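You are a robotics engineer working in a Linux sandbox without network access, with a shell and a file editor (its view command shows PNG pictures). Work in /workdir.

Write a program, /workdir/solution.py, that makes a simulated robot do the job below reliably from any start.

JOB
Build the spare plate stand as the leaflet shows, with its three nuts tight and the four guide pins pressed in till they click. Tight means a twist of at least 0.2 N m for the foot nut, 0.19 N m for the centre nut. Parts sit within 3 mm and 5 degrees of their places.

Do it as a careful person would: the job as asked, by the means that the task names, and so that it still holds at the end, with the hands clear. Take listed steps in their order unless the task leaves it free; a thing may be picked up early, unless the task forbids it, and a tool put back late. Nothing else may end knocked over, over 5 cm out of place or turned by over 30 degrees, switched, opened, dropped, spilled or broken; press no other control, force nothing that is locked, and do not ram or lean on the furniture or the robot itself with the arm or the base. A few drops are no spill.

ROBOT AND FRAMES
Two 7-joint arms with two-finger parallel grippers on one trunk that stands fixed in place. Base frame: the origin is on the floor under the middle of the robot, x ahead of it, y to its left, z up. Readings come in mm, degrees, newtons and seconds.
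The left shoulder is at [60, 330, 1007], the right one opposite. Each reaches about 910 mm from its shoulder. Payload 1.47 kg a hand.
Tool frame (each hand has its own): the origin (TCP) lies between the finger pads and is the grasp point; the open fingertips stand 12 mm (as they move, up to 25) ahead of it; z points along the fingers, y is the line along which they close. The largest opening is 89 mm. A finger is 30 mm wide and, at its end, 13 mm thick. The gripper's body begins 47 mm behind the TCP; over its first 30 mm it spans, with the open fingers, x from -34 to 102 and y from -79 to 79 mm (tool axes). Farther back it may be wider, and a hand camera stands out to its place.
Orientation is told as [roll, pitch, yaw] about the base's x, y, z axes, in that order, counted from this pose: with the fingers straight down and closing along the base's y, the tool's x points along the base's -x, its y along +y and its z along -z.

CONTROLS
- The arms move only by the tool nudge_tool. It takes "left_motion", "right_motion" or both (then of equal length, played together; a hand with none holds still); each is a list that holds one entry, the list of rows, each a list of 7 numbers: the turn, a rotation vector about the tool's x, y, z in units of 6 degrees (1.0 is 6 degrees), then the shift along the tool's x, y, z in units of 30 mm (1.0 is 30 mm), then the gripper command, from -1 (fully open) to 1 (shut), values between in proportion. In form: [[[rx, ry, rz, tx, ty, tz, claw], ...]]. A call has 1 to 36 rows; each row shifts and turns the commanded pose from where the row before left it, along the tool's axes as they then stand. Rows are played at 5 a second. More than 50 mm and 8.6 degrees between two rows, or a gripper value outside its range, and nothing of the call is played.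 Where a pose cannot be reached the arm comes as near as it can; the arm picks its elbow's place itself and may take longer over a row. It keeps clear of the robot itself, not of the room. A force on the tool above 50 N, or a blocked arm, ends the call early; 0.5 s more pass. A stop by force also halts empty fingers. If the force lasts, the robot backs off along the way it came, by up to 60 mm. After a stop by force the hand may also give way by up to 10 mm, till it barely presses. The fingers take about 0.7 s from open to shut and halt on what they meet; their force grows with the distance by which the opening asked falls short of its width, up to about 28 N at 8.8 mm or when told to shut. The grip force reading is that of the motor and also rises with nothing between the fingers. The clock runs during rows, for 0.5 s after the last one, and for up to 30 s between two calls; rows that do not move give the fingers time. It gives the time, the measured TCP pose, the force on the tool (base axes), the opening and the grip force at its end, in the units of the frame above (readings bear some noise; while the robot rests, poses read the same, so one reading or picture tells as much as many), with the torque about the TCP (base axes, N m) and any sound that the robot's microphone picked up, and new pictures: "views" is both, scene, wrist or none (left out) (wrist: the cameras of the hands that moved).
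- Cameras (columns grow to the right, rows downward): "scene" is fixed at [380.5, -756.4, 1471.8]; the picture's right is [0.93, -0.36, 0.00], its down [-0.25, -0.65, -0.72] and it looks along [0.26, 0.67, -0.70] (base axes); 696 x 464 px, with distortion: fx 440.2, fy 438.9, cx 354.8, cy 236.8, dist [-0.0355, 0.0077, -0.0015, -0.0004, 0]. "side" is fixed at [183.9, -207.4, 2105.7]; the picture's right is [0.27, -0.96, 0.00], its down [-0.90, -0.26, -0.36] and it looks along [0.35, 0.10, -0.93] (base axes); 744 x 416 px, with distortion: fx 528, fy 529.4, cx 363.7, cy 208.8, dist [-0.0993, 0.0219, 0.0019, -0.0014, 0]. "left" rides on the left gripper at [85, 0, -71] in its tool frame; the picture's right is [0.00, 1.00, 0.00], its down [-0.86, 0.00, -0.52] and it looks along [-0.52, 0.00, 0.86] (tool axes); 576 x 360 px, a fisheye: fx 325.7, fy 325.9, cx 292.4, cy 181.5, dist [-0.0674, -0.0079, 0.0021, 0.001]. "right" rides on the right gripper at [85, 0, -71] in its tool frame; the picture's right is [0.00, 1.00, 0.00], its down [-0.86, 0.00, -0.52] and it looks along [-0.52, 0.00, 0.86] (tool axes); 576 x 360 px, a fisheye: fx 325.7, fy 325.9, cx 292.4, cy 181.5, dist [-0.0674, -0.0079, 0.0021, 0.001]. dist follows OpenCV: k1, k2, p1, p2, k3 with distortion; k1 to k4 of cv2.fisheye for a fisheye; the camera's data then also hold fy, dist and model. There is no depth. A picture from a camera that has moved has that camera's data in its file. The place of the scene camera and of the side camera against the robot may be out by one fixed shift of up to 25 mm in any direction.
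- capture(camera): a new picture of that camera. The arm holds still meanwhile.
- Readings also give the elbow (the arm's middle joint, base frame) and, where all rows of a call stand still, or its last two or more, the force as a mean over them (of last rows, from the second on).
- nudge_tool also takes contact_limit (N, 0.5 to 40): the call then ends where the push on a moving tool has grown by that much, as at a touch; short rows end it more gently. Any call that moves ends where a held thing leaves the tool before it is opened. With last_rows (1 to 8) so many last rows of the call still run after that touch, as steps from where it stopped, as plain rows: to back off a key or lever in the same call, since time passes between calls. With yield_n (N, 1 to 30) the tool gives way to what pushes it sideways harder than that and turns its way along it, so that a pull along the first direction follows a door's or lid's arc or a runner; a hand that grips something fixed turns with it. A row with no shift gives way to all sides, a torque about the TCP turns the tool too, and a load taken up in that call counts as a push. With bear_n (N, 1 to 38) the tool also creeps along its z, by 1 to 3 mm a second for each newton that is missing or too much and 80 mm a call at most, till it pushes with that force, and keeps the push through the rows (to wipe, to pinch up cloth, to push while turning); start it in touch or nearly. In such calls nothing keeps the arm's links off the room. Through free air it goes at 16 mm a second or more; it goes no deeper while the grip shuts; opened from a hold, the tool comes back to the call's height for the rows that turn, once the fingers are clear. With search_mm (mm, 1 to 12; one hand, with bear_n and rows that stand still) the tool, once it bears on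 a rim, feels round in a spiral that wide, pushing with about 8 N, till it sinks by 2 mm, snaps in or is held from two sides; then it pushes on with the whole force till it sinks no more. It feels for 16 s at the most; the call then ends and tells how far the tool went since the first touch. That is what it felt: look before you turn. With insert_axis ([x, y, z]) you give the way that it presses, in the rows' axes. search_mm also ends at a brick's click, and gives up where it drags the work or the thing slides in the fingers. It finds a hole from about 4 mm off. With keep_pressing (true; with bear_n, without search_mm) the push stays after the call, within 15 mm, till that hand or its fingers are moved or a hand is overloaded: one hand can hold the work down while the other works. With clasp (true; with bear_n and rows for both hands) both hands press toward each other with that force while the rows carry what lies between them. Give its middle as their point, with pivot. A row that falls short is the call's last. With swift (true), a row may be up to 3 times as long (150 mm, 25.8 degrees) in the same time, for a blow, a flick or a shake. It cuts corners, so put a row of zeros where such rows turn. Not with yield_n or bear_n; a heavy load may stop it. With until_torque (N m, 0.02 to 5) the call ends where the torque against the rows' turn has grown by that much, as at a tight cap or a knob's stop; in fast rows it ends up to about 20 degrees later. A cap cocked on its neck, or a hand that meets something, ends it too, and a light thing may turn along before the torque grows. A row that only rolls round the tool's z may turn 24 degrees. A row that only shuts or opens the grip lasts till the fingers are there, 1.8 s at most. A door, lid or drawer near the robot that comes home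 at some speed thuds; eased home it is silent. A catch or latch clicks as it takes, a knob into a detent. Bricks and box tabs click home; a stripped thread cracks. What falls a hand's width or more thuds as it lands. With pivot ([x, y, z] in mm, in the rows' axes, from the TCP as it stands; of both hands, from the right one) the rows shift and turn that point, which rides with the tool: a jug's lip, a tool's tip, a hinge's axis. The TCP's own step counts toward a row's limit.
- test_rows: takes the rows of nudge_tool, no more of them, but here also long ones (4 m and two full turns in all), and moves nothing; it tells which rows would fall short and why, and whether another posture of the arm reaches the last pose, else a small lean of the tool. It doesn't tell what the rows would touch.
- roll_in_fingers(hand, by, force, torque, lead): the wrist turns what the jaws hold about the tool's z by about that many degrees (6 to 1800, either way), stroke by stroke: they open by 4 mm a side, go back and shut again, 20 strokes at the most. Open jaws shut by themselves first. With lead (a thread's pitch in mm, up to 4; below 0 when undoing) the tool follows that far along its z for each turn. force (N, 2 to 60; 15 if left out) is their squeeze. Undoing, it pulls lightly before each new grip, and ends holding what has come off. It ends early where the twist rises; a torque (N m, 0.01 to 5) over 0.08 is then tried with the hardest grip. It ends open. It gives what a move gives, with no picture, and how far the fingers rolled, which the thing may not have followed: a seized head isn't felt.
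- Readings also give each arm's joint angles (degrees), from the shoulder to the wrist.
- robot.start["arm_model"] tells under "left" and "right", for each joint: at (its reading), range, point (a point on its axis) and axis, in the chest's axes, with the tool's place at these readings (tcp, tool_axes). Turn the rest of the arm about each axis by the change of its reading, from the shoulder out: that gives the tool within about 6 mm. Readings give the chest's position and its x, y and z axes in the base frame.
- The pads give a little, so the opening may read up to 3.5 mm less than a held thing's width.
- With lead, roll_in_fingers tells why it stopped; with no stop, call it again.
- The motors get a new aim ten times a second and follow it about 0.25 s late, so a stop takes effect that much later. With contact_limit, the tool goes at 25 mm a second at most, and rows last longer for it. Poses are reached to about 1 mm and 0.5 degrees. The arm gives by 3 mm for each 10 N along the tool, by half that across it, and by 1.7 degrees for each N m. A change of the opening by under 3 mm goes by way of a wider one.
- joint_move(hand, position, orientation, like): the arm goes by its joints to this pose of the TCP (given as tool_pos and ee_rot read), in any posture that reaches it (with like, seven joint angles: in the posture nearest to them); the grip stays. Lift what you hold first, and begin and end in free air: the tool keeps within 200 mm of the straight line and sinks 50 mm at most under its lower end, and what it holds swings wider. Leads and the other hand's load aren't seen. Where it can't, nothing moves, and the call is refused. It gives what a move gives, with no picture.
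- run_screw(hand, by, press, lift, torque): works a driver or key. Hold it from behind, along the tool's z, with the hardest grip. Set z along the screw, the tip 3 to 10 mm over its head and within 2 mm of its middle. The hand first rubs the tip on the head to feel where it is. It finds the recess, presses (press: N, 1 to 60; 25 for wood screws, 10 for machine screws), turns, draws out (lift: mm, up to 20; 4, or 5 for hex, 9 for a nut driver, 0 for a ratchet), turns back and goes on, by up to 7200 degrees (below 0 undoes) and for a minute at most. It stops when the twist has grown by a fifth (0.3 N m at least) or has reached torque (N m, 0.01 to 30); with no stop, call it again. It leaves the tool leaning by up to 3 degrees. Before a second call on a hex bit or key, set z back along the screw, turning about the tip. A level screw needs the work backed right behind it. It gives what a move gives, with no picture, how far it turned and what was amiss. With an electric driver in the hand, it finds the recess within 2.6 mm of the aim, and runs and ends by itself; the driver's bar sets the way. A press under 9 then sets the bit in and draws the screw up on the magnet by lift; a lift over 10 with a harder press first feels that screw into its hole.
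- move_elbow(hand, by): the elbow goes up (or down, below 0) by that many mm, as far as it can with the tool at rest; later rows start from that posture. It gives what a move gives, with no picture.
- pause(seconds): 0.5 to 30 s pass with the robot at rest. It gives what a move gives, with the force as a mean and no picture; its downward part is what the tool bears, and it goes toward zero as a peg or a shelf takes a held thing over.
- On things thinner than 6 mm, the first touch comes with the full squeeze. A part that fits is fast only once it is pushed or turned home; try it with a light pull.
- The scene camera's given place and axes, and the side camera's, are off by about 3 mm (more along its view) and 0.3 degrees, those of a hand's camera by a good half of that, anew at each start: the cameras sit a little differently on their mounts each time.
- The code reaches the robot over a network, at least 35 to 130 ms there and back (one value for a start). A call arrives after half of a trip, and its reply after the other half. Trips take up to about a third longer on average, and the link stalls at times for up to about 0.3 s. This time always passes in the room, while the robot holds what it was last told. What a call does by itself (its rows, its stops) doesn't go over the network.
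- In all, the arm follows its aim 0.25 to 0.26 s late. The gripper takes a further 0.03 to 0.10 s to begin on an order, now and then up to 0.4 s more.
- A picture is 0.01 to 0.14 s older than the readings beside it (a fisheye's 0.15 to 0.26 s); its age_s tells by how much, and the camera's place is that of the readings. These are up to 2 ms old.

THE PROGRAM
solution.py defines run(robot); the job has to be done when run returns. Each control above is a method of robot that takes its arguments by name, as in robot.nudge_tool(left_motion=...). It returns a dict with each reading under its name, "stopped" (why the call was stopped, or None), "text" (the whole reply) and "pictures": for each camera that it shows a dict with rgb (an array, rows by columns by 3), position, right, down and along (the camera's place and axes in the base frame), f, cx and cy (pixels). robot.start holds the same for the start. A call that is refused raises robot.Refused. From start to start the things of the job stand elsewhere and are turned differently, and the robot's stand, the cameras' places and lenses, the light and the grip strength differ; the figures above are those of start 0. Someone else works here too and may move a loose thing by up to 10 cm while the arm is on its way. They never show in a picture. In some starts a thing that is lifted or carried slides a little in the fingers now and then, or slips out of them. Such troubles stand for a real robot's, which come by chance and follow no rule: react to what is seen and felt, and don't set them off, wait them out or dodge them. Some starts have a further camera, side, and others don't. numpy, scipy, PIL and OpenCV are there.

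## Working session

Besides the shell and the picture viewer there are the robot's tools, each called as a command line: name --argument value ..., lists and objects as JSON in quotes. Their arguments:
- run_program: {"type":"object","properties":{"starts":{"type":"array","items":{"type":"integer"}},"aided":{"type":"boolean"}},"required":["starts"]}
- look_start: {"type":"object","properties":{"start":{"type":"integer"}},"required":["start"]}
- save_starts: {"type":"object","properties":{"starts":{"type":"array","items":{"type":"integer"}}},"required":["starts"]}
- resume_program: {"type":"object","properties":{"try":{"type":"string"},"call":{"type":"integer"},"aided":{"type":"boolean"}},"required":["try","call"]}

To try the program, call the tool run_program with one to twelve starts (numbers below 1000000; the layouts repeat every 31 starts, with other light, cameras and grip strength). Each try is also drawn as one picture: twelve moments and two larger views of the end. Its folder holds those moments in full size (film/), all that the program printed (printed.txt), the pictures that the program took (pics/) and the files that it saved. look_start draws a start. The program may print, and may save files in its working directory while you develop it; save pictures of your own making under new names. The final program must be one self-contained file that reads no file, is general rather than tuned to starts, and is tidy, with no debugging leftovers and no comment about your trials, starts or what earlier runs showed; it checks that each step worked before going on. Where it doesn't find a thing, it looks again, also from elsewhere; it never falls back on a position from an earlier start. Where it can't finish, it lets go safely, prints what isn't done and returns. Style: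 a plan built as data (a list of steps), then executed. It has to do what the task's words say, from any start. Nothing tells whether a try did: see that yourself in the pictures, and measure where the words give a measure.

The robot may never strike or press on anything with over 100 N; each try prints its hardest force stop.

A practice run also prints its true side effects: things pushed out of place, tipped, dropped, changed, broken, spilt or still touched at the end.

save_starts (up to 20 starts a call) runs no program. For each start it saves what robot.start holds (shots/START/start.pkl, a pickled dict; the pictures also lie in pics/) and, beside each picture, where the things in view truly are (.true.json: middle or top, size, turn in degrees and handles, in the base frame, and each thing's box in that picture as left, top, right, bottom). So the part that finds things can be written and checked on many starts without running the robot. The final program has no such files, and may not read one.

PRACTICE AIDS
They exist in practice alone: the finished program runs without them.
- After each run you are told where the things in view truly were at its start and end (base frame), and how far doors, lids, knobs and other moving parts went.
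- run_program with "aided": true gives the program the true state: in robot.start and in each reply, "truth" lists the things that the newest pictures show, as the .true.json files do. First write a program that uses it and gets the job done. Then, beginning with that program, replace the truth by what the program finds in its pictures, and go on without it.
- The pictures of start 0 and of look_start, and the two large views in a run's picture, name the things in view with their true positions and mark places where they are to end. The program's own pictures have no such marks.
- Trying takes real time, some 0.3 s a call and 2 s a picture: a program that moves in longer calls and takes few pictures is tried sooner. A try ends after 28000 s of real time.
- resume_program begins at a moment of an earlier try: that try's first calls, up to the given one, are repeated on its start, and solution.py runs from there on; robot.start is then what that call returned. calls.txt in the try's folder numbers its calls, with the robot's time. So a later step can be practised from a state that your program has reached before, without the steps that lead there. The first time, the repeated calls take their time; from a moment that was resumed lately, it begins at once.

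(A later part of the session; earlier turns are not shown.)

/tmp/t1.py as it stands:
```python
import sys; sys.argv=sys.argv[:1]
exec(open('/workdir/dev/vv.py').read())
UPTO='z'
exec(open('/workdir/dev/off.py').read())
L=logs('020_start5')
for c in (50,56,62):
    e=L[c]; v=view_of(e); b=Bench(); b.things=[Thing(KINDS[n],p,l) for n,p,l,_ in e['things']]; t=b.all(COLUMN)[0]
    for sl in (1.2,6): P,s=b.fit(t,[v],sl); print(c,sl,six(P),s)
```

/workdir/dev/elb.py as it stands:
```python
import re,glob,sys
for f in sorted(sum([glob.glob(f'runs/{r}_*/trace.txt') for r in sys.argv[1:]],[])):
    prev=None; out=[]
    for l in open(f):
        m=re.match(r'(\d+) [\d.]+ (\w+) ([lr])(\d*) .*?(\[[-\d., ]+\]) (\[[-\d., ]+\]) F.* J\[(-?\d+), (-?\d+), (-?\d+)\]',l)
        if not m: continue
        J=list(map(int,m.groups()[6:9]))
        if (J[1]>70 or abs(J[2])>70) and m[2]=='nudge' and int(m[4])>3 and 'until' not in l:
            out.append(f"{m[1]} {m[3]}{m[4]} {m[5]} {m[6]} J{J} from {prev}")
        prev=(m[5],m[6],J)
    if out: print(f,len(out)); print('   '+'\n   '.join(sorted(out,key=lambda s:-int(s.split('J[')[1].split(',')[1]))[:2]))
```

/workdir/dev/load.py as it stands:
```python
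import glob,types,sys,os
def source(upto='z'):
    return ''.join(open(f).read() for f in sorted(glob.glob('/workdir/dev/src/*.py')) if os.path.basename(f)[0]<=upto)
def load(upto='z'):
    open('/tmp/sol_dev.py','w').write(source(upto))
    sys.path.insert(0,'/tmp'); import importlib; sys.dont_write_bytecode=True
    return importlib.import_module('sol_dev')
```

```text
truly, at the start (base frame, mm): stand column middle [777.0, 324.0, 808.0], turned -136.0 degrees; stand slide middle [687.0, 129.0, 785.0], turned 36.0 degrees; nest carrier middle [506.0, -195.0, 760.0], turned -106.0 degrees; nest rail middle [523.0, 348.0, 748.0], turned 8.0 degrees; nest rail middle [533.0, 229.0, 748.0], turned 54.0 degrees; foot nut middle [633.0, 403.0, 748.0], turned 148.0 degrees; foot nut middle [635.0, -136.0, 748.0], turned -129.0 degrees; centre nut middle [762.0, 45.0, 746.0], turned 72.0 degrees; guide pin middle [454.0, -370.0, 759.0], turned 90.0 degrees; guide pin middle [430.0, -463.0, 759.0], turned 6.0 degrees; guide pin middle [436.0, -319.0, 759.0], turned 19.0 degrees; guide pin middle [613.0, -232.0, 759.0], turned -95.0 degrees; wooden rest middle [506.0, -195.0, 746.0], turned -106.0 degrees; stand base middle [530.0, 25.0, 757.0], turned -90.0 degrees; parts holder middle [530.0, -380.0, 748.0], turned -90.0 degrees; leaflet middle [783.0, -253.0, 873.0], turned -90.0 degrees
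truly, at the end (base frame, mm): stand column middle [528.0, 26.0, 821.0], turned 90.0 degrees; stand slide middle [529.0, 26.0, 879.0], turned -90.0 degrees; nest carrier middle [528.0, 25.0, 911.0], turned -90.0 degrees; nest rail middle [559.0, 25.0, 921.0], turned -90.0 degrees; nest rail middle [497.0, 26.0, 921.0], turned -90.0 degrees; foot nut middle [529.0, -53.0, 767.0], turned 43.0 degrees; foot nut middle [528.0, 103.0, 767.0], turned -128.0 degrees; centre nut middle [529.0, 26.0, 919.0], turned 55.0 degrees; guide pin middle [579.0, 87.0, 925.0], turned -89.0 degrees; guide pin middle [478.0, -37.0, 925.0], turned 51.0 degrees; guide pin middle [579.0, -37.0, 924.0], turned 147.0 degrees; guide pin middle [478.0, 88.0, 924.0], turned -103.0 degrees; tin lid middle [430.0, 638.0, 757.0], turned -90.0 degrees
   injected drop foot nut row 4 [615. -74. 945.]
put on the first foot nut: the part slipped out (injected)
   injected drop slide row 8 [ 631.   93. 1024.]
put the slide in the column: the part slipped out (injected)
   injected drop centre nut row 8 [592.  31. 980.]
put on the centre nut: the part slipped out (injected)
   injected drop rail row 6 [ 521.  158. 1000.]
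lay rail 1: the part slipped out (injected)
   injected drop rail row 10 [ 521.  232. 1002.]
lay rail 2: the part slipped out (injected)
   injected drop guide pin row 5 [ 603. -197. 1004.]
press in guide pin 1: the part slipped out (injected)
   injected drop guide pin row 11 [ 531.  -50. 1006.]
press in guide pin 2: the part slipped out (injected)
The stand is built.
END call 1064 t 2215 real 3762 cpu 480

start 112: the program ran to its end; ended at 2201 s after 1047 calls; force stops 0; side effects: ps slide was dropped, not set down; ps rail was dropped, not set down; picture: runs/038_start112/film.png
truly, at the start (base frame, mm): stand column middle [715.0, 173.0, 808.0], turned -81.0 degrees; stand slide middle [491.0, 119.0, 785.0], turned -143.0 degrees; nest carrier middle [456.0, -315.0, 760.0], turned -95.0 degrees; nest rail middle [539.0, 300.0, 748.0], turned 167.0 degrees; nest rail middle [445.0, 280.0, 748.0], turned 95.0 degrees; foot nut middle [416.0, -124.0, 748.0], turned -93.0 degrees; foot nut middle [743.0, -49.0, 748.0], turned -16.0 degrees; centre nut middle [554.0, -231.0, 746.0], turned 95.0 degrees; guide pin middle [626.0, -536.0, 759.0], turned 177.0 degrees; guide pin middle [623.0, -467.0, 759.0], turned 162.0 degrees; guide pin middle [615.0, -357.0, 759.0], turned 77.0 degrees; guide pin middle [632.0, -259.0, 759.0], turned 26.0 degrees; leaflet middle [768.0, -326.0, 873.0], turned -90.0 degrees; wooden rest middle [485.0, -290.0, 746.0], turned -91.0 degrees; stand base middle [530.0, -75.0, 757.0], turned -90.0 degrees; parts holder middle [530.0, -480.0, 748.0], turned -90.0 degrees
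truly, at the end (base frame, mm): stand column middle [529.0, -75.0, 821.0], turned -90.0 degrees; stand slide middle [529.0, -75.0, 879.0], turned -91.0 degrees; nest carrier middle [529.0, -75.0, 911.0], turned -91.0 degrees; nest rail middle [499.0, -74.0, 921.0], turned 89.0 degrees; nest rail middle [508.0, 156.0, 748.0], turned -121.0 degrees; foot nut middle [529.0, 3.0, 767.0], turned -62.0 degrees; foot nut middle [529.0, -153.0, 767.0], turned 103.0 degrees; centre nut middle [529.0, -75.0, 919.0], turned 98.0 degrees; guide pin middle [626.0, -536.0, 759.0], turned 177.0 degrees; guide pin middle [623.0, -467.0, 759.0], turned 162.0 degrees; guide pin middle [615.0, -357.0, 759.0], turned 77.0 degrees; guide pin middle [632.0, -259.0, 759.0], turned 26.0 degrees; stand base middle [529.0, -75.0, 757.0], turned -90.0 degrees
short of where it should go
lay rail 2: the left arm falls short of where it should go
lay rail 2: the left arm falls short of where it should go
   FAILED lay rail 2
press in guide pin 1: the left arm falls short of where it should go
press in guide pin 1: the left arm falls short of where it should go
press in guide pin 1: the left arm falls short of where it should go
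press in guide pin 1: the left arm falls short of where it should go
press in guide pin 1: the left arm falls short of where it should go
   FAILED press in guide pin 1
press in guide pin 2: the left arm falls short of where it should go
press in guide pin 2: the left arm falls short of where it should go
press in guide pin 2: the left arm falls short of where it should go
press in guide pin 2: the left arm falls short of where it should go
press in guide pin 2: the left arm falls short of where it should go
   FAILED press in guide pin 2
press in guide pin 3: the left arm falls short of where it should go
press in guide pin 3: the left arm falls short of where it should go
press in guide pin 3: the left arm falls short of where it should go
press in guide pin 3: the left arm falls short of where it should go
press in guide pin 3: the left arm falls short of where it should go
   FAILED press in guide pin 3
press in guide pin 4: the left arm falls short of where it should go
press in guide pin 4: the left arm falls short of where it should go
press in guide pin 4: the left arm falls short of where it should go
press in guide pin 4: the left arm falls short of where it should go
press in guide pin 4: the left arm falls short of where it should go
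   FAILED press in guide pin 4
check the rails and pins: the left arm falls short of where it should go
check the rails and pins: the left arm falls short of where it should go
check the rails and pins: the left arm falls short of where it should go
check the rails and pins: the left arm falls short of where it should go
check the rails and pins: the left arm falls short of where it should go
   FAILED check the rails and pins
take the hands away: the left arm falls short of where it should go
take the hands away: the left arm falls short of where it should go
take the hands away: the left arm falls short of where it should go
take the hands away: the left arm falls short of where it should go
take the hands away: the left arm falls short of where it should go
   FAILED take the hands away
The stand is built.
END call 1047 t 2201 real 3844 cpu 556

start 114: the program ran to its end; ended at 1978 s after 981 calls; force stops 0; side effects: none; picture: runs/038_start114/film.png
truly, at the start (base frame, mm): stand column middle [703.0, 82.0, 808.0], turned -170.0 degrees; stand slide middle [695.0, -73.0, 785.0], turned 37.0 degrees; nest carrier middle [491.0, -377.0, 760.0], turned -83.0 degrees; nest rail middle [524.0, 161.0, 748.0], turned 83.0 degrees; nest rail middle [683.0, 246.0, 748.0], turned -110.0 degrees; foot nut middle [480.0, 59.0, 748.0], turned 70.0 degrees; foot nut middle [422.0, -240.0, 748.0], turned -88.0 degrees; centre nut middle [636.0, 9.0, 746.0], turned 3.0 degrees; guide pin middle [435.0, -198.0, 759.0], turned -143.0 degrees; guide pin middle [599.0, -419.0, 759.0], turned -117.0 degrees; guide pin middle [520.0, -606.0, 759.0], turned -122.0 degrees; guide pin middle [622.0, -276.0, 759.0], turned 156.0 degrees; wooden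 rest middle [491.0, -377.0, 746.0], turned -83.0 degrees; stand base middle [530.0, -125.0, 757.0], turned -90.0 degrees; parts holder middle [530.0, -530.0, 748.0], turned -90.0 degrees; tin lid middle [430.0, 488.0, 757.0], turned -90.0 degrees
truly, at the end (base frame, mm): stand column middle [529.0, -126.0, 821.0], turned 90.0 degrees; stand slide middle [529.0, -125.0, 879.0], turned 90.0 degrees; nest carrier middle [529.0, -125.0, 911.0], turned 89.0 degrees; nest rail middle [560.0, -126.0, 921.0], turned -91.0 degrees; nest rail middle [499.0, -125.0, 921.0], turned 89.0 degrees; foot nut middle [529.0, -47.0, 767.0], turned -147.0 degrees; foot nut middle [529.0, -203.0, 767.0], turned 91.0 degrees; centre nut middle [529.0, -125.0, 919.0], turned -44.0 degrees; guide pin middle [580.0, -64.0, 924.0], turned 88.0 degrees; guide pin middle [480.0, -63.0, 925.0], turned -117.0 degrees; guide pin middle [478.0, -187.0, 925.0], turned -108.0 degrees; guide pin middle [579.0, -188.0, 924.0], turned -3.0 degrees; steriliser tin middle [430.0, 702.0, 758.0], turned -90.0 degrees; tin lid middle [430.0, 488.0, 757.0], turned -90.0 degrees
   injected drop foot nut row 5 [500.  42. 826.]
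put on the first foot nut: the part slipped out (injected)
   injected drop slide row 1 [693. -72. 964.]
put the slide in the column: the part slipped out (injected)
   injected drop carrier row 2 [ 491. -373.  971.]
lay the carrier on the slide: the part slipped out (injected)
   injected drop centre nut row 3 [674.   9. 916.]
put on the centre nut: the part slipped out (injected)
   injected drop rail row 11 [ 499. -150. 1001.]
lay rail 1: the part slipped out (injected)
   injected drop rail row 3 [ 478.  124. 1000.]
lay rail 2: the part slipped out (injected)
   injected drop guide pin row 8 [ 598. -235. 1002.]
press in guide pin 1: the part slipped out (injected)
   injected drop guide pin row 1 [ 386. -189.  879.]
press in guide pin 2: the part slipped out (injected)
The stand is built.
END call 981 t 1978 real 2777 cpu 256

start 117: the program ran to its end; ended at 2105 s after 1048 calls; force stops 0; side effects: none; picture: runs/038_start117/film.png
truly, at the start (base frame, mm): stand column middle [721.0, 280.0, 808.0], turned -74.0 degrees; stand slide middle [876.0, 123.0, 785.0], turned -155.0 degrees; nest carrier middle [599.0, -275.0, 760.0], turned -86.0 degrees; nest rail middle [552.0, 382.0, 748.0], turned -49.0 degrees; nest rail middle [642.0, 400.0, 748.0], turned -92.0 degrees; foot nut middle [736.0, -139.0, 748.0], turned -67.0 degrees; foot nut middle [566.0, 174.0, 748.0], turned 23.0 degrees; centre nut middle [761.0, 104.0, 746.0], turned -63.0 degrees; guide pin middle [703.0, -442.0, 759.0], turned -24.0 degrees; guide pin middle [709.0, -296.0, 759.0], turned 4.0 degrees; guide pin middle [592.0, -515.0, 759.0], turned 149.0 degrees; guide pin middle [733.0, -181.0, 759.0], turned 84.0 degrees; parts holder middle [630.0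, -430.0, 748.0], turned -90.0 degrees
truly, at the end (base frame, mm): stand column middle [628.0, -24.0, 821.0], turned -89.0 degrees; stand slide middle [629.0, -25.0, 879.0], turned -89.0 degrees; nest carrier middle [629.0, -25.0, 911.0], turned -88.0 degrees; nest rail middle [598.0, -25.0, 921.0], turned -89.0 degrees; nest rail middle [659.0, -24.0, 921.0], turned -88.0 degrees; foot nut middle [629.0, -103.0, 767.0], turned -70.0 degrees; foot nut middle [628.0, 53.0, 767.0], turned 138.0 degrees; centre nut middle [713.0, 74.0, 746.0], turned -81.0 degrees; guide pin middle [677.0, 39.0, 925.0], turned 10.0 degrees; guide pin middle [576.0, 36.0, 925.0], turned 157.0 degrees; guide pin middle [579.0, -89.0, 925.0], turned -163.0 degrees; guide pin middle [680.0, -85.0, 925.0], turned -54.0 degrees; tin lid middle [530.0, 588.0, 757.0], turned -90.0 degrees
>.Solids object at 0x7fa83f56bd70>, holes=<<run_path>.Solids object at 0x7fa83f56b890>, faint=<<run_path>.Solids object at 0x7fa83f56b5f0>, turns=2, count=1, bevel=0.0, upright=..., becomes=None, posture=array([[ 1.,  0.,  0.,  0.],
       [ 0.,  1.,  0.,  0.],
       [-0.,  0.,  1.,  0.],
       [ 0.,  0.,  0.,  1.]])), place=(0, 0, 78), entry=13, proud=6.5, torque=0.19)
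EXC object at 0x7fa83f20daf0>, faint=<<run_path>.Solids object at 0x7fa83f20d970>, turns=24, count=1, bevel=0.0, upright=..., becomes=None, posture=array([[ 1.,  0.,  0.,  0.],
       [ 0.,  1.,  0.,  0.],
       [-0.,  0.,  1.,  0.],
       [ 0.,  0.,  0.,  1.]])), parent=Kind(name='slide', colours=('dark',), solids=<<run_path>.Solids object at 0x7fa83f56bd70>, holes=<<run_path>.Solids object at 0x7fa83f56b890>, faint=<<run_path>.Solids object at 0x7fa83f56b5f0>, turns=2, count=1, bevel=0.0, upright=..., becomes=None, posture=array([[ 1.,  0.,  0.,  0.],
       [ 0.,  1.,  0.,  0.],
       [-0.,  0.,  1.,  0.],
       [ 0.,  0.,  0.,  1.]])), place=(0, 0, 78), entry=13, proud=6.5, torque=0.19)

tighten the centre nut: Seat(kind=Kind(name='centre nut', colours=('metal', 'wood', 'orange'), solids=<<run_path>.Solids object at 0x7fa83f20d4f0>, holes=<<run_path>.Solids object at 0x7fa83f20daf0>, faint=<<run_path>.Solids object at 0x7fa83f20d970>, turns=24, count=1, bevel=0.0, upright=..., becomes=None, posture=array([[ 1.,  0.,  0.,  0.],
       [ 0.,  1.,  0.,  0.],
       [-0.,  0.,  1.,  0.],
       [ 0.,  0.,  0.,  1.]])), parent=Kind(name='slide', colours=('dark',), solids=<<run_path>.Solids object at 0x7fa83f56bd70>, holes=<<run_path>.Solids object at 0x7fa83f56b890>, faint=<<run_path>.Solids object at 0x7fa83f56b5f0>, turns=2, count=1, bevel=0.0, upright=..., becomes=None, posture=array([[ 1.,  0.,  0.,  0.],
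       [ 0.,  1.,  0.,  0.],
       [-0.,  0.,  1.,  0.],
       [ 0.,  0.,  0.,  1.]])), place=(0, 0, 78), entry=13, proud=6.5, torque=0.19)
   FAILED tighten the centre nut
   injected drop rail row 9 [576. 177. 998.]
lay rail 1: the part slipped out (injected)
   injected drop rail row 3 [ 640.  368. 1002.]
lay rail 2: the part slipped out (injected)
   injected drop guide pin row 9 [ 611.  -16. 1002.]
press in guide pin 1: the part slipped out (injected)
   injected drop guide pin row 1 [ 700. -442.  940.]
press in guide pin 2: the part slipped out (injected)
press in guide pin 4: the part slipped out of the left hand
The stand is built.
END call 1048 t 2105 real 3608 cpu 499

start 126: the program ran to its end; ended at 1922 s after 751 calls; force stops 0; side effects: none; picture: runs/038_start126/film.png
truly, at the start (base frame, mm): stand column middle [775.0, 385.0, 808.0], turned 82.0 degrees; stand slide middle [612.0, 322.0, 785.0], turned 55.0 degrees; nest carrier middle [557.0, -149.0, 760.0], turned -90.0 degrees; nest rail middle [555.0, 502.0, 748.0], turned -123.0 degrees; nest rail middle [694.0, 463.0, 748.0], turned -82.0 degrees; foot nut middle [637.0, 240.0, 748.0], turned -89.0 degrees; foot nut middle [806.0, 199.0, 748.0], turned -106.0 degrees; centre nut middle [533.0, 120.0, 746.0], turned 67.0 degrees; guide pin middle [725.0, -211.0, 759.0], turned -171.0 degrees; guide pin middle [729.0, -403.0, 759.0], turned -52.0 degrees; guide pin middle [692.0, -230.0, 759.0], turned -114.0 degrees; guide pin middle [679.0, -109.0, 759.0], turned 175.0 degrees; wooden rest middle [590.0, -159.0, 746.0], turned -72.0 degrees
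truly, at the end (base frame, mm): stand column middle [629.0, 75.0, 821.0], turned -90.0 degrees; stand slide middle [629.0, 75.0, 879.0], turned -90.0 degrees; nest carrier middle [564.0, -181.0, 759.0], turned -138.0 degrees; nest rail middle [555.0, 502.0, 748.0], turned -123.0 degrees; nest rail middle [694.0, 463.0, 748.0], turned -82.0 degrees; foot nut middle [629.0, -3.0, 767.0], turned -137.0 degrees; foot nut middle [629.0, 153.0, 767.0], turned 130.0 degrees; centre nut middle [533.0, 120.0, 746.0], turned 67.0 degrees; guide pin middle [725.0, -211.0, 759.0], turned -171.0 degrees; guide pin middle [729.0, -403.0, 759.0], turned -52.0 degrees; guide pin middle [692.0, -230.0, 759.0], turned -114.0 degrees; guide pin middle [679.0, -109.0, 759.0], turned 175.0 degrees
   injected drop foot nut row 9 [635. 223. 830.]
put on the first foot nut: the part slipped out (injected)
put on the first foot nut: the part slipped out of the left hand
   injected drop slide row 2 [ 774.  121. 1025.]
put the slide in the column: the part slipped out (injected)
   injected drop carrier row 5 [ 578.  -84. 1004.]
lay the carrier on the slide: the part slipped out (injected)
lay the carrier on the slide: no carrier is within reach
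lay the carrier on the slide: no carrier is within reach
lay the carrier on the slide: no carrier is within reach
lay the carrier on the slide: no carrier is within reach
Not done: lay the carrier on the slide, put on the centre nut, tighten the centre nut, lay rail 1, lay rail 2, press in guide pin 1, press in guide pin 2, press in guide pin 3, press in guide pin 4, check the rails and pins, take the hands away
END call 751 t 1922 real 3416 cpu 583
```

```bash
cd /workdir && n=$(grep -n "falls short" runs/038_start112/trace.txt | head -1 | cut -d: -f1); sed -n "$((n-14)),$((n+16))p" runs/038_start112/trace.txt | cut -c1-330; echo; grep -c leant runs/038_*/trace.txt; python dev/elb.py 038 | cut -c1-200
```

```text
907 1971.3 move_ l {'by': 150} [524.7, 186.1, 830.6] [-0.6, 47.8, 114.8] F[0.4, -0.6, 0.8] T[0.0, -0.01, 0.01] w29.5 0.0 J[-25, 13, 32]  ['left hand out of reach, approached as far as the arm can: row 1']
908 1975.6 nudge l18  [527.1, 190.6, 830.3] [0.0, 9.8, -119.7] F[-0.4, 0.1, 0.4] T[0.04, 0.03, -0.03] w29.5 0.0 J[14, 40, 13]  
909 1976.7 pause l {'seconds': 0.5} [527.0, 190.2, 829.6] [0.0, 9.8, -119.7] F[-1.0, 0.4, -0.3] T[0.03, -0.03, -0.01] w29.5 0.1 J[15, 40, 13]  
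  [910 1977] fit still_there fit rail [ 507.45  155.41  740.      0.      0.   -119.82] change [ 0.54  0.21  0.    0.    0.   -0.1 ] sup 1.0
911 1978.8 nudge l2 {'contact_limit': 8} [527.6, 191.2, 799.5] [0.0, 9.8, -119.7] F[0.0, -1.2, 0.2] T[-0.02, 0.0, 0.04] w29.5 0.0 J[15, 43, 13]  
912 1980.5 nudge l2 {'contact_limit': 8} [528.1, 191.2, 774.2] [-0.2, 10.2, -119.7] F[-0.2, -0.1, 0.4] T[-0.03, -0.01, 0.0] w29.5 0.1 J[16, 45, 12]  
913 1981.5 pause l {'seconds': 0.5} [528.1, 191.0, 774.5] [-0.2, 10.2, -119.7] F[-0.4, 0.5, 0.2] T[0.03, -0.01, -0.01] w29.5 0.2 J[16, 45, 12]  
  [914 1982] fit still_there fit rail [ 507.48  155.54  740.      0.      0.   -119.78] change [0.03 0.14 0.   0.   0.   0.04] sup 1.0
915 1982.7 nudge l1  [527.6, 190.6, 769.6] [0.1, 10.0, -120.0] F[-0.6, -0.4, 0.3] T[0.03, -0.03, 0.02] w29.5 0.1 J[15, 45, 12]  
916 1983.7 nudge l1  [527.6, 190.6, 769.5] [0.1, 10.0, -120.0] F[0.5, 0.3, -0.3] T[-0.03, 0.0, -0.02] w17.9 23.8 J[15, 45, 12]  
917 1984.8 pause l {'seconds': 0.5} [527.7, 190.6, 769.5] [0.1, 10.0, -120.0] F[0.1, -0.2, -0.8] T[-0.05, 0.0, 0.02] w17.9 24.0 J[15, 45, 12]  
  [918 1985] fit carry_out take rail [ 507.67  155.29  740.05    0.1    -0.08 -119.9 ] change [ 0.17 -0.24  0.05 -0.07  0.04  0.11] sup 1.0
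919 1986.3 nudge l3  [527.4, 190.7, 795.3] [0.1, 10.1, -119.9] F[-0.2, -0.8, -1.4] T[0.01, -0.01, -0.01] w17.9 24.0 J[14, 43, 14]  
920 1990.9 nudge l28  [544.2, 29.0, 1001.9] [0.2, 10.9, 159.8] F[-0.6, 1.0, 0.0] T[-0.07, -0.05, 0.0] w17.9 24.3 J[26, 58, 40]  ['left hand out of reach, approached as far as the arm can: row 18 (row 18: joint 6 at its end (1 is at the shoulder); short by 14.0 mm and 6.0 degrees)']
lay rail 2: the left arm falls short of where it should go
921 1991.7 nudge l1  [543.9, 28.7, 1001.5] [0.2, 10.9, 159.8] F[-0.3, 0.6, -0.7] T[0.03, -0.02, -0.02] w17.9 24.2 J[26, 58, 40]  
922 1992.5 nudge l2  [543.8, 28.9, 1003.4] [0.2, 11.0, 159.8] F[-0.7, -0.3, -0.9] T[-0.04, -0.02, 0.0] w17.9 23.7 J[26, 59, 41]  ['left hand out of reach, approached as far as the arm can: row 1 (row 1: joint 6 at its end (1 is at the shoulder); short by 6.0 mm and 0.0 degrees)']
923 1996.6 nudge l17  [525.7, 191.9, 814.5] [-0.4, 10.0, -120.2] F[-0.6, 0.3, -0.4] T[0.02, -0.02, -0.01] w17.9 23.9 J[6, 43, 26]  
924 1997.7 pause l {'seconds': 0.5} [525.5, 192.0, 814.4] [-0.4, 10.0, -120.2] F[0.1, 0.6, -0.9] T[0.0, -0.01, 0.04] w17.9 24.2 J[6, 43, 26]  
  [925 1998] load rail change [-0.1   0.06 -0.16  0.    0.01 -0.05] sup 1.0 mid [505.34 156.89 792.79] ([505.0, 157.0, 793.0], -120.0, 1)
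926 1999.5 nudge l2 {'contact_limit': 8} [528.8, 189.7, 790.9] [0.2, 9.7, -120.1] F[-0.1, 0.1, -0.9] T[0.05, -0.02, -0.01] w17.9 23.8 J[7, 45, 26]  
927 2000.8 nudge l1 {'contact_limit': 8} [527.9, 190.7, 778.3] [0.5, 10.0, -119.6] F[-0.1, 0.2, -0.3] T[0.04, -0.03, 0.0] w17.9 23.8 J[9, 45, 22]  
928 2002.4 nudge l4 {'contact_limit': 4} [528.2, 190.4, 769.5] [-0.1, 10.3, -120.2] F[-0.3, 0.3, 0.9] T[-0.02, -0.01, -0.02] w17.9 23.7 J[10, 47, 22] STOP row 4 (left): contact; the commanded pose now lies on the row's line, as far along as the tool got 
929 2003.5 nudge l1  [527.4, 190.6, 769.4] [-0.1, 10.3, -120.2] F[0.5, 0.5, 0.3] T[-0.01, -0.01, 0.02] w29.7 0.0 J[10, 47, 22]  
930 2004.5 nudge l2  [526.8, 190.6, 799.4] [0.0, 10.3, -120.2] F[0.8, -0.2, 0.5] T[0.05, -0.03, 0.01] w29.7 0.0 J[8, 44, 24]  
931 2005.6 pause l {'seconds': 0.5} [527.0, 190.3, 799.3] [-0.1, 10.3, -120.2] F[-1.1, -0.5, 1.0] T[-0.01, -0.03, 0.0] w29.7 0.1 J[8, 44, 24]  
  [932 2006] fit still_there fit rail [ 507.76  155.35  740.05    0.1    -0.08 -120.27] change [ 0.09  0.06  0.    0.    0.   -0.36] sup 1.0
  [932 2006] STEP 14 lay rail 2
  [932 2006] plan fit right rail [ 507.76  155.35  740.05    0.1    -0.08 -120.27] lean 0.0 cost 3.43 goal [560.73 -75.3  912.11] cpu 0.26
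933 2009.5 nudge l23  [526.1, 191.9, 1077.6] [0.5, 10.1, -119.9] F[0.6, -1.1, -0.8] T[0.01, 0.0, 0.0] w88.5 0.0 J[23, 38, -4]  ['left hand out of reach, approached as far as the arm can: row 8 (row 8: joint 5, 6 at its end (1 is at the shoulder); short by 7.0 mm and 0.0 degrees)']
lay rail 2: the left arm falls short of where it should go

runs/038_start107/trace.txt:0
runs/038_start109/trace.txt:0
runs/038_start110/trace.txt:0
runs/038_start112/trace.txt:0
runs/038_start114/trace.txt:0
runs/038_start117/trace.txt:0
runs/038_start119/trace.txt:0
runs/038_start122/trace.txt:0
runs/038_start126/trace.txt:0
runs/038_start128/trace.txt:0
runs/038_start131/trace.txt:1
runs/038_start136/trace.txt:0
runs/038_start109/trace.txt 3
   475 l14 [824.4, -36.9, 832.9] [-0.2, 39.0, 149.8] J[17, 71, 19] from ('[656.0, -47.8, 977.1]', '[0.2, 11.8, 89.3]', [14, 55, 38])
   1133 r10 [653.3, -253.0, 1034.8] [0.2, 31.0, -179.9] J[-65, 13, 78] from ('[548.7, -204.5, 1130.6]', '[-0.1, 11.8, 136.9]', [-54, 5, 77])
runs/038_start114/trace.txt 1
   457 r31 [526.9, -124.3, 974.2] [0.1, -9.5, -90.0] J[-33, 27, 73] from ('[489.3, -377.5, 804.3]', '[0.2, -10.0, 95.2]', [-58, 15, 48])
runs/038_start117/trace.txt 2
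   497 l10 [428.3, 514.5, 1120.5] [-0.1, 0.0, -150.9] J[145, -21, -167] from ('[279.6, -617.3, 1119.6]', '[-0.1, 0.0, 127.0]', [-31, -23, -17])
   469 l17 [281.4, 619.6, 1121.6] [0.1, 0.3, -127.3] J[71, -23, -99] from ('[664.7, 145.5, 1119.8]', '[0.2, 57.7, 168.9]', [-13, 16, 48])
runs/038_start126/trace.txt 1
   670 r10 [584.0, -198.1, 938.3] [-0.2, 12.2, 136.4] J[-96, -34, 102] from ('[528.9, -189.3, 937.0]', '[0.1, 30.8, -163.6]', [-38, -15, 57])
runs/038_start131/trace.txt 32
   120 l4 [810.5, 264.6, 813.3] [-172.0, 87.3, -52.0] J[-25, 76, 25] from ('[808.9, 263.0, 821.7]', '[-171.1, 87.1, -51.1]', [-26, 74, 25])
   515 l4 [747.3, 87.2, 801.1] [0.1, 75.3, 90.4] J[-3, 75, 9] from ('[746.7, 86.8, 810.4]', '[-1.6, 75.4, 88.4]', [-3, 74, 9])
runs/038_start136/trace.txt 11
   517 l25 [832.4, 4.0, 832.7] [-0.1, 39.1, 150.1] J[1, 75, 47] from ('[519.3, 449.7, 1120.6]', '[-0.2, 0.3, -165.5]', [-110, 0, 96])
   541 l24 [278.6, 618.9, 1118.7] [0.2, -0.3, -127.1] J[-146, 51, 130] from ('[527.5, 150.1, 801.9]', '[-0.2, 38.3, 134.8]', [-24, 25, 28])
```

```bash
cd /workdir && for s in 117 126 107 119; do echo "== $s"; grep -v "^[0-9]" runs/038_start$s/trace.txt | grep -E "DROP|discover (examine|search)|plan |^[a-z].*: |injected" | grep -v "Seat(" | cut -c1-170 | awk -v s=$s '(s==117 && /centre nut/) || (s==126 && /carrier/) || (s==107 && /column/) || (s==119 && /slide/)' | head -22; done
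```

```text
== 117
  [510 1126] discover examine 3 ['centre nut'] -> centre nut [757. 123. 740.   0.   0.   0.] cpu 15.36
  [605 1283] plan fit left centre nut [757.16 123.29 740.     0.     0.     0.  ] lean 10.0 cost 1.13 goal [628.65 -24.37 912.01] cpu 0.25
   injected drop centre nut row 7 [670.  25. 978.]
put on the centre nut: the part slipped out (injected)
  [620 1311] DROP centre nut [670.82  23.3  947.39   0.11   0.05  -9.38]
  [630 1325] discover examine 3 ['centre nut'] -> centre nut [714.  73. 740.   0.   0.   0.] cpu 11.24
put on the centre nut: no centre nut is within reach
  [640 1369] discover examine 3 ['centre nut'] -> centre nut [713.  73. 740.   0.   0.   0.] cpu 18.28
put on the centre nut: no centre nut is within reach
  [650 1414] discover examine 3 ['centre nut'] -> centre nut [714.  73. 740.   0.   0.   0.] cpu 17.33
put on the centre nut: no centre nut is within reach
  [660 1458] discover examine 3 ['centre nut'] -> centre nut [714.  73. 740.   0.   0.   0.] cpu 18.79
put on the centre nut: no centre nut is within reach
  [670 1503] discover examine 3 ['centre nut'] -> centre nut [714.  73. 740.   0.   0.   0.] cpu 10.13
== 126
  [491 1090] plan fit left carrier [ 556.87 -149.16  751.22   -0.03    0.03   89.5 ] lean 10.0 cost 0.83 goal [629.14  74.48 901.99] cpu 0.07
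   injected drop carrier row 5 [ 578.  -84. 1004.]
lay the carrier on the slide: the part slipped out (injected)
  [505 1112] DROP carrier [578.31 -84.96 976.41  -0.17  -0.05  89.26]
  [516 1135] discover examine 3 ['carrier'] -> cpu 5.21
  [522 1148] discover search 2 ['carrier'] -> carrier [ 566. -180.  751.   -6.   -6.   42.] cpu 11.86
  [532 1174] discover examine 3 ['carrier'] -> cpu 7.27
  [535 1186] discover search 3 ['carrier'] -> carrier [ 566. -181.  752.   -7.   -6.   42.] cpu 16.89
  [546 1218] discover examine 3 ['carrier'] -> cpu 8.01
  [550 1239] discover search 4 ['carrier'] -> carrier [ 566. -181.  752.   -7.   -6.   42.] cpu 17.24
  [561 1278] discover examine 3 ['carrier'] -> cpu 6.49
  [565 1295] discover search 5 ['carrier'] -> cpu 16.47
  [568 1315] discover search 6 ['carrier'] -> cpu 17.85
  [571 1336] discover search 7 ['carrier'] -> cpu 19.11
lay the carrier on the slide: no carrier is within reach
  [582 1375] discover examine 3 ['carrier'] -> cpu 7.36
  [588 1390] discover search 2 ['carrier'] -> carrier [ 566. -180.  751.   -6.   -5.   42.] cpu 10.81
  [598 1416] discover examine 3 ['carrier'] -> cpu 7.14
  [602 1429] discover search 3 ['carrier'] -> carrier [ 566. -180.  751.   -7.   -6.   42.] cpu 14.03
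  [612 1457] discover examine 3 ['carrier'] -> cpu 7.13
  [617 1478] discover search 4 ['carrier'] -> cpu 16.25
  [620 1497] discover search 5 ['carrier'] -> cpu 18.6
== 107
  [48 85] plan fit left column [734.42  86.44 740.     0.     0.   175.66] lean 10.0 cost 0.49 goal [530.51 -74.66 753.  ] cpu 0.05
   injected drop column row 10 [547. -61. 938.]
set the column on the base: the part slipped out (injected)
  [63 142] DROP column [547.29 -61.83 826.32  -0.16  -0.21  97.07]
  [78 165] discover examine 3 ['column'] -> cpu 32.68
  [84 204] discover search 2 ['column'] -> cpu 71.5
  [87 236] discover search 3 ['column'] -> cpu 73.29
  [90 269] discover search 4 ['column'] -> cpu 74.21
  [96 310] discover search 5 ['column'] -> cpu 76.76
  [99 343] discover search 6 ['column'] -> cpu 76.99
  [102 377] discover search 7 ['column'] -> cpu 84.14
set the column on the base: no column is within reach
  [109 414] discover search 2 ['column'] -> cpu 73.22
  [113 448] discover search 3 ['column'] -> cpu 74.69
  [117 489] discover search 4 ['column'] -> cpu 56.81
  [120 522] discover search 5 ['column'] -> cpu 47.24
  [123 554] discover search 6 ['column'] -> cpu 60.13
  [126 587] discover search 7 ['column'] -> cpu 61.0
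set the column on the base: no column is within reach
  [133 623] discover search 2 ['column'] -> cpu 42.25
  [136 656] discover search 3 ['column'] -> cpu 48.67
  [139 689] discover search 4 ['column'] -> cpu 52.1
== 119
  [93 191] DROP slide [582.37  76.7  765.42  -0.16  -0.06  90.42]
  [103 205] discover examine 3 ['slide'] -> slide [581.  78. 740.   0.   0.  90.] cpu 6.47
  [448 989] plan fit left slide [801.44 -41.04 740.     0.     0.   149.88] lean 32.0 cost 3.52 goal [ 629.46 -124.85  834.  ] cpu 0.05
   injected drop slide row 10 [ 629. -120. 1026.]
put the slide in the column: the part slipped out (injected)
  [463 1019] DROP slide [ 628.53 -125.22  941.3    -0.24    0.24   90.32]
  [476 1043] discover examine 3 ['slide'] -> cpu 26.37
  [482 1078] discover search 2 ['slide'] -> cpu 58.66
  [485 1110] discover search 3 ['slide'] -> cpu 57.17
  [490 1152] discover search 4 ['slide'] -> cpu 62.63
  [493 1186] discover search 5 ['slide'] -> cpu 66.84
  [496 1218] discover search 6 ['slide'] -> cpu 64.9
  [499 1252] discover search 7 ['slide'] -> cpu 48.83
put the slide in the column: no slide is within reach
  [506 1290] discover search 2 ['slide'] -> cpu 38.29
  [509 1322] discover search 3 ['slide'] -> cpu 48.67
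  [512 1355] discover search 4 ['slide'] -> cpu 46.71
  [517 1398] discover search 5 ['slide'] -> cpu 41.82
  [520 1431] discover search 6 ['slide'] -> cpu 49.6
  [523 1464] discover search 7 ['slide'] -> cpu 53.04
put the slide in the column: no slide is within reach
  [530 1501] discover search 2 ['slide'] -> slide [623. -41. 757.  -0.  -0.  90.] cpu 25.2
```

```bash
cd /workdir && n=$(grep -n "falls short" runs/038_start112/trace.txt | head -1 | cut -d: -f1); sed -n "$((n-21)),$((n-14))p;$((n+17)),$((n+27))p" runs/038_start112/trace.txt | cut -c1-300; ls runs/038_start112; grep -E "^(89[0-9]|90[0-9]|92[0-3]|93[3-6])\b" runs/038_start112/calls.txt | cut -c1-200 | head -5; sed -n 1,60p dev/off.py; cat dev/t1.py | head -30
```

```text
901 1964.7 nudge l2  [523.3, 184.1, 796.6] [0.1, 64.6, 60.2] F[-0.6, -0.1, 0.4] T[-0.02, 0.01, 0.0] w29.5 0.0 J[-24, 49, 24]  
902 1965.8 pause l {'seconds': 0.5} [523.5, 184.0, 796.5] [0.1, 64.6, 60.1] F[0.7, -0.1, 0.2] T[0.02, 0.01, 0.01] w29.5 0.1 J[-24, 49, 24]  
  [903 1966] fit still_there fit rail [ 506.91  155.19  740.      0.      0.   -119.72] change [0.08 0.36 0.   0.   0.   0.28] sup 1.0
  [903 1966] plan fit left rail [ 506.91  155.19  740.      0.      0.   -119.72] lean 10.0 cost 3.06 goal [560.73 -75.3  912.11] cpu 0.26
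904 1967.7 nudge l3  [524.4, 183.9, 830.4] [0.4, 60.2, 74.0] F[-0.2, 0.9, 1.0] T[-0.02, -0.02, 0.05] w29.5 0.0 J[-27, 35, 26]  
905 1969.0 nudge l3  [523.9, 185.2, 828.8] [0.7, 54.2, 95.4] F[0.3, 0.9, 0.3] T[0.0, -0.03, -0.02] w29.5 0.1 J[-28, 22, 28]  
906 1970.4 nudge l3  [524.4, 185.8, 830.5] [-0.6, 47.8, 114.8] F[0.0, 1.1, -1.3] T[0.02, 0.0, 0.02] w29.5 0.1 J[-25, 13, 32]  
907 1971.3 move_ l {'by': 150} [524.7, 186.1, 830.6] [-0.6, 47.8, 114.8] F[0.4, -0.6, 0.8] T[0.0, -0.01, 0.01] w29.5 0.0 J[-25, 13, 32]  ['left hand out of reach, approached as far as the arm can: row 1']
934 2010.3 nudge l1  [526.1, 191.9, 1077.7] [0.5, 10.1, -119.9] F[-0.3, 0.1, 0.7] T[0.02, 0.02, -0.02] w88.5 0.0 J[23, 38, -4]  
  [934 2010] STEP 14 lay rail 2
  [934 2010] plan fit left rail [ 507.76  155.35  740.05    0.1    -0.08 -120.27] lean 10.0 cost 3.28 goal [560.73 -75.3  912.11] cpu 0.27
935 2014.0 nudge l10  [486.6, 118.3, 829.9] [-0.3, 10.0, -120.5] F[0.0, -0.4, -0.6] T[0.0, 0.0, 0.0] w30.5 0.0 J[24, 40, 13]  
936 2015.1 pause l {'seconds': 0.5} [486.6, 118.3, 829.8] [-0.3, 10.0, -120.5] F[-0.1, -0.8, -0.5] T[0.02, -0.01, -0.02] w30.5 0.1 J[24, 40, 13]  
  [937 2015] fit still_there fit rail [ 508.02  155.07  740.05    0.1    -0.08 -120.24] change [ 0.25 -0.28  0.   -0.    0.    0.03] sup 1.0
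938 2017.2 nudge l2 {'contact_limit': 8} [485.4, 118.7, 800.0] [0.1, 10.2, -120.4] F[0.5, 0.7, 0.4] T[0.0, 0.0, -0.01] w30.5 0.0 J[25, 42, 13]  
939 2018.8 nudge l2 {'contact_limit': 8} [485.8, 117.4, 773.5] [0.4, 9.6, -119.8] F[-0.5, -0.8, 0.5] T[-0.01, 0.01, 0.02] w30.5 0.1 J[25, 44, 13]  
940 2020.0 pause l {'seconds': 0.5} [485.7, 117.3, 773.5] [0.4, 9.6, -119.8] F[0.9, -0.5, 1.2] T[0.01, -0.03, 0.02] w30.5 0.1 J[25, 44, 13]  
  [941 2020] fit still_there fit rail [ 508.04  155.5   740.05    0.1    -0.08 -120.22] change [ 0.03  0.43  0.   -0.    0.    0.02] sup 1.0
942 2021.1 nudge l1  [485.7, 118.4, 770.7] [0.2, 10.1, -120.4] F[-0.4, -0.4, 0.4] T[-0.01, 0.0, 0.0] w30.5 0.1 J[25, 44, 13]  
calls.txt
film
film.png
pics
printed.txt
solution.py
states.pkl
trace.txt
views.pkl
890 1948.3 s capture
891 1949.8 s nudge_tool
892 1953.8 s nudge_tool
893 1955.0 s nudge_tool
894 1957.0 s nudge_tool
import sys,pickle,time,os; sys.path.insert(0,'/workdir/dev')
from load import source
exec(source())
np.set_printoptions(precision=1,suppress=True,linewidth=190)
KINDS={k.name:k for k in list(globals().values()) if isinstance(k,Kind)}
def six(P): return np.r_[P[:3,3],Rotation.from_matrix(P[:3,:3]).as_euler('xyz',degrees=True)]
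def state(run,step):
    d=pickle.load(open(f'/workdir/runs/{run}/states.pkl','rb'))[step][1]; b=Bench()
    b.things=[Thing(KINDS[n],p,l) for n,p,l in d['things']]; b.room=Solids(*d['room']); b.xs,b.ys=d['xs'],d['ys']; return b
DEV={}
def note(*a): print(*a)
exec(open('/workdir/dev/off.py').read())
b=state('032_start95','end'); t=[t for t in b.all(RAIL,True)][0]; print(t.kind.name,six(t.pose))
goal=max((b.all(CARRIER)[0].pose@frame((0,y,10)) for y in (31.5,-31.5)),key=lambda p:p[0,3])
for kind,pose in ((t.kind,t.pose),(RAIL_ON_SIDE,frame((627.38,306.13,740),27.97)),(RAIL_UPSIDE_DOWN,frame((500,-150,740),60))):
    t.kind,t.pose=kind,pose
    for i in range(6):
        t0=time.time(); m=plan_move(b,[t],goal,27)
        print(t.kind.name,m and (m.purpose,m.hand,round(m.cost,1),tool_angles(t.pose@m.held),six(m.goal)),'%.0fs'%(time.time()-t0),flush=True)
        if not m or m.purpose=='fit': break
        g=m.goal
        if m.purpose=='tip':
            g=max(g@symmetries(t.kind)@tipping(t.kind),key=lambda p:p[2,2]); t.kind,g[2,3]=t.kind.becomes,TABLE
        t.pose=g
```

```bash
cd /workdir && grep -E "^(49[3-9]|46[6-9]|47[0-2]) " runs/038_start117/trace.txt | cut -c1-260; echo; grep -E "^(51[3-8]|53[9]|54[0-3]) " runs/038_start136/trace.txt | cut -c1-260; echo; grep leant runs/038_start131/trace.txt | cut -c1-400; grep -n -B3 -A14 "DROP carrier" runs/038_start131/trace.txt | grep -v "^[0-9]*.[0-9]" | cut -c1-200; sed -n 1,248p dev/src/c_vision.py | grep -n "class Chart" -A95
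```

```text
466 1019.4 nudge l3  [733.9, 62.3, 1120.6] [0.4, 68.2, 157.9] F[0.4, 0.4, -0.1] T[0.02, 0.01, -0.01] w88.9 0.1 J[8, 24, 29]  
467 1020.7 nudge l3  [664.3, 144.7, 1120.1] [0.2, 57.7, 168.8] F[0.3, -0.1, 0.2] T[0.02, -0.01, 0.04] w88.9 0.1 J[-13, 16, 48]  
468 1021.6 move_ l {'by': 150} [664.7, 145.5, 1119.8] [0.2, 57.7, 168.9] F[-0.8, -0.4, 0.5] T[-0.02, 0.02, -0.02] w88.9 0.0 J[-13, 16, 48]  ['left hand out of reach, approached as far as the arm can: row 1']
469 1026.5 nudge l17  [281.4, 619.6, 1121.6] [0.1, 0.3, -127.3] F[0.3, -0.5, -0.1] T[-0.01, 0.01, -0.01] w88.9 0.1 J[71, -23, -99]  
470 1033.2 nudge r30  [782.9, 0.2, 886.3] [0.1, 31.9, -120.1] F[0.9, 1.2, -0.5] T[-0.04, 0.09, -0.02] w54.8 0.0 J[5, 61, 32]  
471 1034.2 move_ r {'by': 150} [782.2, 0.8, 884.1] [0.0, 31.8, -120.2] F[-0.6, 0.3, 0.3] T[0.0, 0.01, 0.02] w54.8 0.1 J[8, 60, 26]  ['right hand out of reach, approached as far as the arm can: row 1']
472 1035.3 pause r {'seconds': 0.5} [782.4, 0.4, 884.0] [0.0, 31.8, -120.2] F[0.0, 0.1, -0.1] T[0.02, 0.01, 0.04] w54.8 0.0 J[8, 60, 26]  
493 1063.7 pause r {'seconds': 0.5} [720.5, -44.9, 926.7] [-0.2, 12.0, 144.9] F[-0.7, 0.4, 0.5] T[0.0, -0.05, -0.03] w88.9 0.0 J[31, 54, -10]  
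495 1095.6 nudge r27  [278.9, -617.9, 1119.2] [-0.2, -0.1, 127.0] F[-0.4, 0.7, -0.3] T[0.0, -0.01, -0.01] w88.9 0.1 J[9, -34, -43]  
496 1097.0 move_ r {'by': 150} [279.6, -617.3, 1119.6] [-0.1, 0.0, 127.0] F[-0.1, 1.2, -0.5] T[-0.01, 0.01, -0.01] w88.9 0.0 J[-31, -23, -17]  ['right hand out of reach, approached as far as the arm can: row 1']
497 1099.2 nudge l10  [428.3, 514.5, 1120.5] [-0.1, 0.0, -150.9] F[0.0, 0.5, -0.2] T[0.0, 0.01, -0.01] w88.9 0.0 J[145, -21, -167]  ['left hand out of reach, approached as far as the arm can: row 6 (row 6: joint 5, 6, 7 at its end (1 is at the shoulder); short
498 1105.8 joint l  [520.4, 449.2, 1120.8] [-0.2, 0.1, -165.7] F[0.7, -0.6, 0.0] T[-0.01, -0.01, -0.01] w88.9 0.0 J[2, 0, -16]  
499 1110.9 nudge l21  [737.4, 60.9, 837.2] [0.4, 32.3, 132.8] F[0.1, -0.6, -0.3] T[-0.03, 0.01, 0.02] w88.9 0.1 J[12, 44, 10]  

513 1138.0 pause l {'seconds': 0.5} [578.3, -21.3, 962.4] [-0.2, 25.3, 90.0] F[-0.1, 0.6, -0.1] T[0.01, 0.01, -0.03] w54.7 0.1 J[-124, -26, 145]  
515 1146.3 nudge l20  [521.3, 448.5, 1122.0] [-0.1, 0.1, -165.4] F[0.2, -1.5, -0.2] T[0.02, 0.02, 0.02] w88.3 0.0 J[-130, -1, 115]  
516 1149.6 joint l  [519.3, 449.7, 1120.6] [-0.2, 0.3, -165.5] F[-0.4, -0.5, -0.2] T[0.0, 0.02, 0.06] w88.3 0.1 J[-110, 0, 96]  
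517 1155.5 nudge l25  [832.4, 4.0, 832.7] [-0.1, 39.1, 150.1] F[0.2, -0.4, 0.5] T[-0.02, -0.06, 0.01] w38.1 0.0 J[1, 75, 47]  
518 1157.3 move_ l {'by': 150} [832.3, 3.9, 832.5] [-0.1, 39.1, 150.0] F[-0.1, -1.6, 0.0] T[0.01, -0.05, -0.01] w38.1 0.1 J[19, 66, 6]  ['left hand out of reach, approached as far as the arm can: row 1']
539 1182.2 pause l {'seconds': 0.5} [527.5, 150.1, 801.9] [-0.2, 38.3, 134.8] F[-0.4, 0.3, 0.2] T[0.01, -0.02, 0.01] w37.9 0.0 J[-24, 25, 28]  
541 1190.0 nudge l24  [278.6, 618.9, 1118.7] [0.2, -0.3, -127.1] F[0.7, 0.0, 0.4] T[0.01, 0.0, -0.06] w88.9 0.0 J[-146, 51, 130]  
542 1196.1 nudge r27  [599.2, -240.1, 835.2] [0.3, -0.5, -95.4] F[-0.4, 0.1, -0.1] T[-0.01, 0.03, 0.0] w60.1 0.0 J[18, 24, -9]  
543 1197.2 pause r {'seconds': 0.5} [598.5, -240.6, 834.6] [0.3, -0.5, -95.5] F[-0.1, 0.3, -0.6] T[-0.01, -0.03, -0.05] w60.1 0.1 J[18, 24, -9]  

123 250.9 nudge l6  [809.1, 266.2, 915.2] [-174.8, 87.2, -54.7] F[0.4, 0.3, 0.5] T[-0.01, 0.01, 0.02] w88.9 0.0 J[-28, 62, 27]  ['the left wrist leant on something, up to 5 N']
190:class Chart:
191-    """What the views show over a region of the table, on level planes, with known things left out."""
192-    CELL = 2.0
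193-
194-    def __init__(self, views, xs, ys):
195-        self.views, self.labels = views, [view.labels.copy() for view in views]
196-        xs, ys = (low + self.CELL * np.arange(4 * int((high - low) / self.CELL / 4)) for low, high in (xs, ys))
197-        self.grid = np.stack(np.meshgrid(xs, ys, [0.0]), -1)[:, :, 0]
198-        self.pixels = {}
199-
200-    def leave_out(self, thing):
201-        for view, labels in zip(self.views, self.labels):
202-            labels[view.covered_by(thing.solids) & has_colour(labels, ("table", *thing.kind.colours))] = UNKNOWN
203-
204-    def level(self, height):
205-        """The label that each view gives to each cell of a plane."""
206-        if height not in self.pixels:
207-            sparse = cv2.resize(self.grid, None, fx=0.25, fy=0.25) + (0, 0, TABLE + height)
208-            self.pixels[height] = [cv2.resize(view.project(sparse).astype(np.float32), None, fx=4, fy=4) for view in self.views]
209-        return np.array([cv2.remap(labels, pixels, None, cv2.INTER_NEAREST, borderValue=UNKNOWN)
210-                         for labels, pixels in zip(self.labels, self.pixels[height])])
211-
212-    def share(self, height, colours):
213-        """For each cell, the share of the views with one of the colours there, and whether any view shows it."""
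214-        labels = self.level(height)
215-        known = (labels != UNKNOWN).sum(axis=0)
216-        wanted = has_colour(labels, colours).sum(axis=0)
217-        return (wanted / np.maximum(known, 1)).astype(np.float32), known > 0
218-
219-    def candidates(self, kind, lift, count=3):
220-        """How well and at which poses a thing, lifted that far off the table, best matches the colours."""
221-        half = int(kind.radius / self.CELL) + 7
222-        cells = np.stack(np.meshgrid(*2 * [np.arange(-half, half + 1) * self.CELL], [0.0]), -1).reshape(-1, 3)
223-        tops = np.zeros(len(cells))
224-        for height in np.arange(2, kind.height + 1, 2):
225-            tops[kind.solids.distance(cells + (0, 0, height - 1)) < 0] = height
226-        filled = (kind.holes.distance(cells + np.outer(tops - 1, (0, 0, 1))) > 0).reshape(2 * half + 1, -1)
227-        tops, layers = tops.reshape(filled.shape), []
228-        for height in np.unique(tops[tops > 0]):
229-            face, above = np.uint8(tops == height), np.uint8(tops >= height)
230-            if face.sum() > 0.12 * (tops > 0).sum():
231-                own, known = self.share(lift + height, kind.colours)
232-                table = np.minimum(2 * self.share(lift + height, ("table",))[0], 1)
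233-                ring = cv2.dilate(face, np.ones((9, 9))) > cv2.dilate(above, np.ones((3, 3)))
234-                layers += [(face * filled, np.where(known, own, 0.45), 1.0), (ring, np.where(known, table, 0.5), 0.7)]
235-        best, best_yaw = np.zeros(self.grid.shape[:2], np.float32), np.zeros(self.grid.shape[:2])
236-        for yaw in [0.0] if kind.is_round else np.arange(0, 360 / kind.turns, min(12, 200 / half)):
237-            turn, score = cv2.getRotationMatrix2D((half, half), -float(yaw), 1), 0
238-            for mask, values, weight in layers:
239-                mask = cv2.warpAffine(mask.astype(np.float32), turn, mask.shape)
240-                score = score + weight * cv2.filter2D(values, -1, mask / mask.sum(), borderType=cv2.BORDER_CONSTANT)
241-            score = score / sum(layer[2] for layer in layers)
242-            best_yaw[score > best], best = yaw, np.maximum(best, score)
243-        for _ in range(count):
244-            cell = np.unravel_index(best.argmax(), best.shape)
245-            pose = frame(self.grid[cell] + (0, 0, TABLE + lift), best_yaw[cell])
246-            for flip in (0, 180) if kind.turns == 1 else (0,):
247-                yield best[cell] - 0.05 * bool(flip), turned(pose, apply(pose, cells[tops.ravel() > 0].mean(axis=0)), flip)
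248-            best[norm(self.grid - self.grid[cell], axis=-1) < max(0.6 * half * self.CELL, 14)] = 0
```

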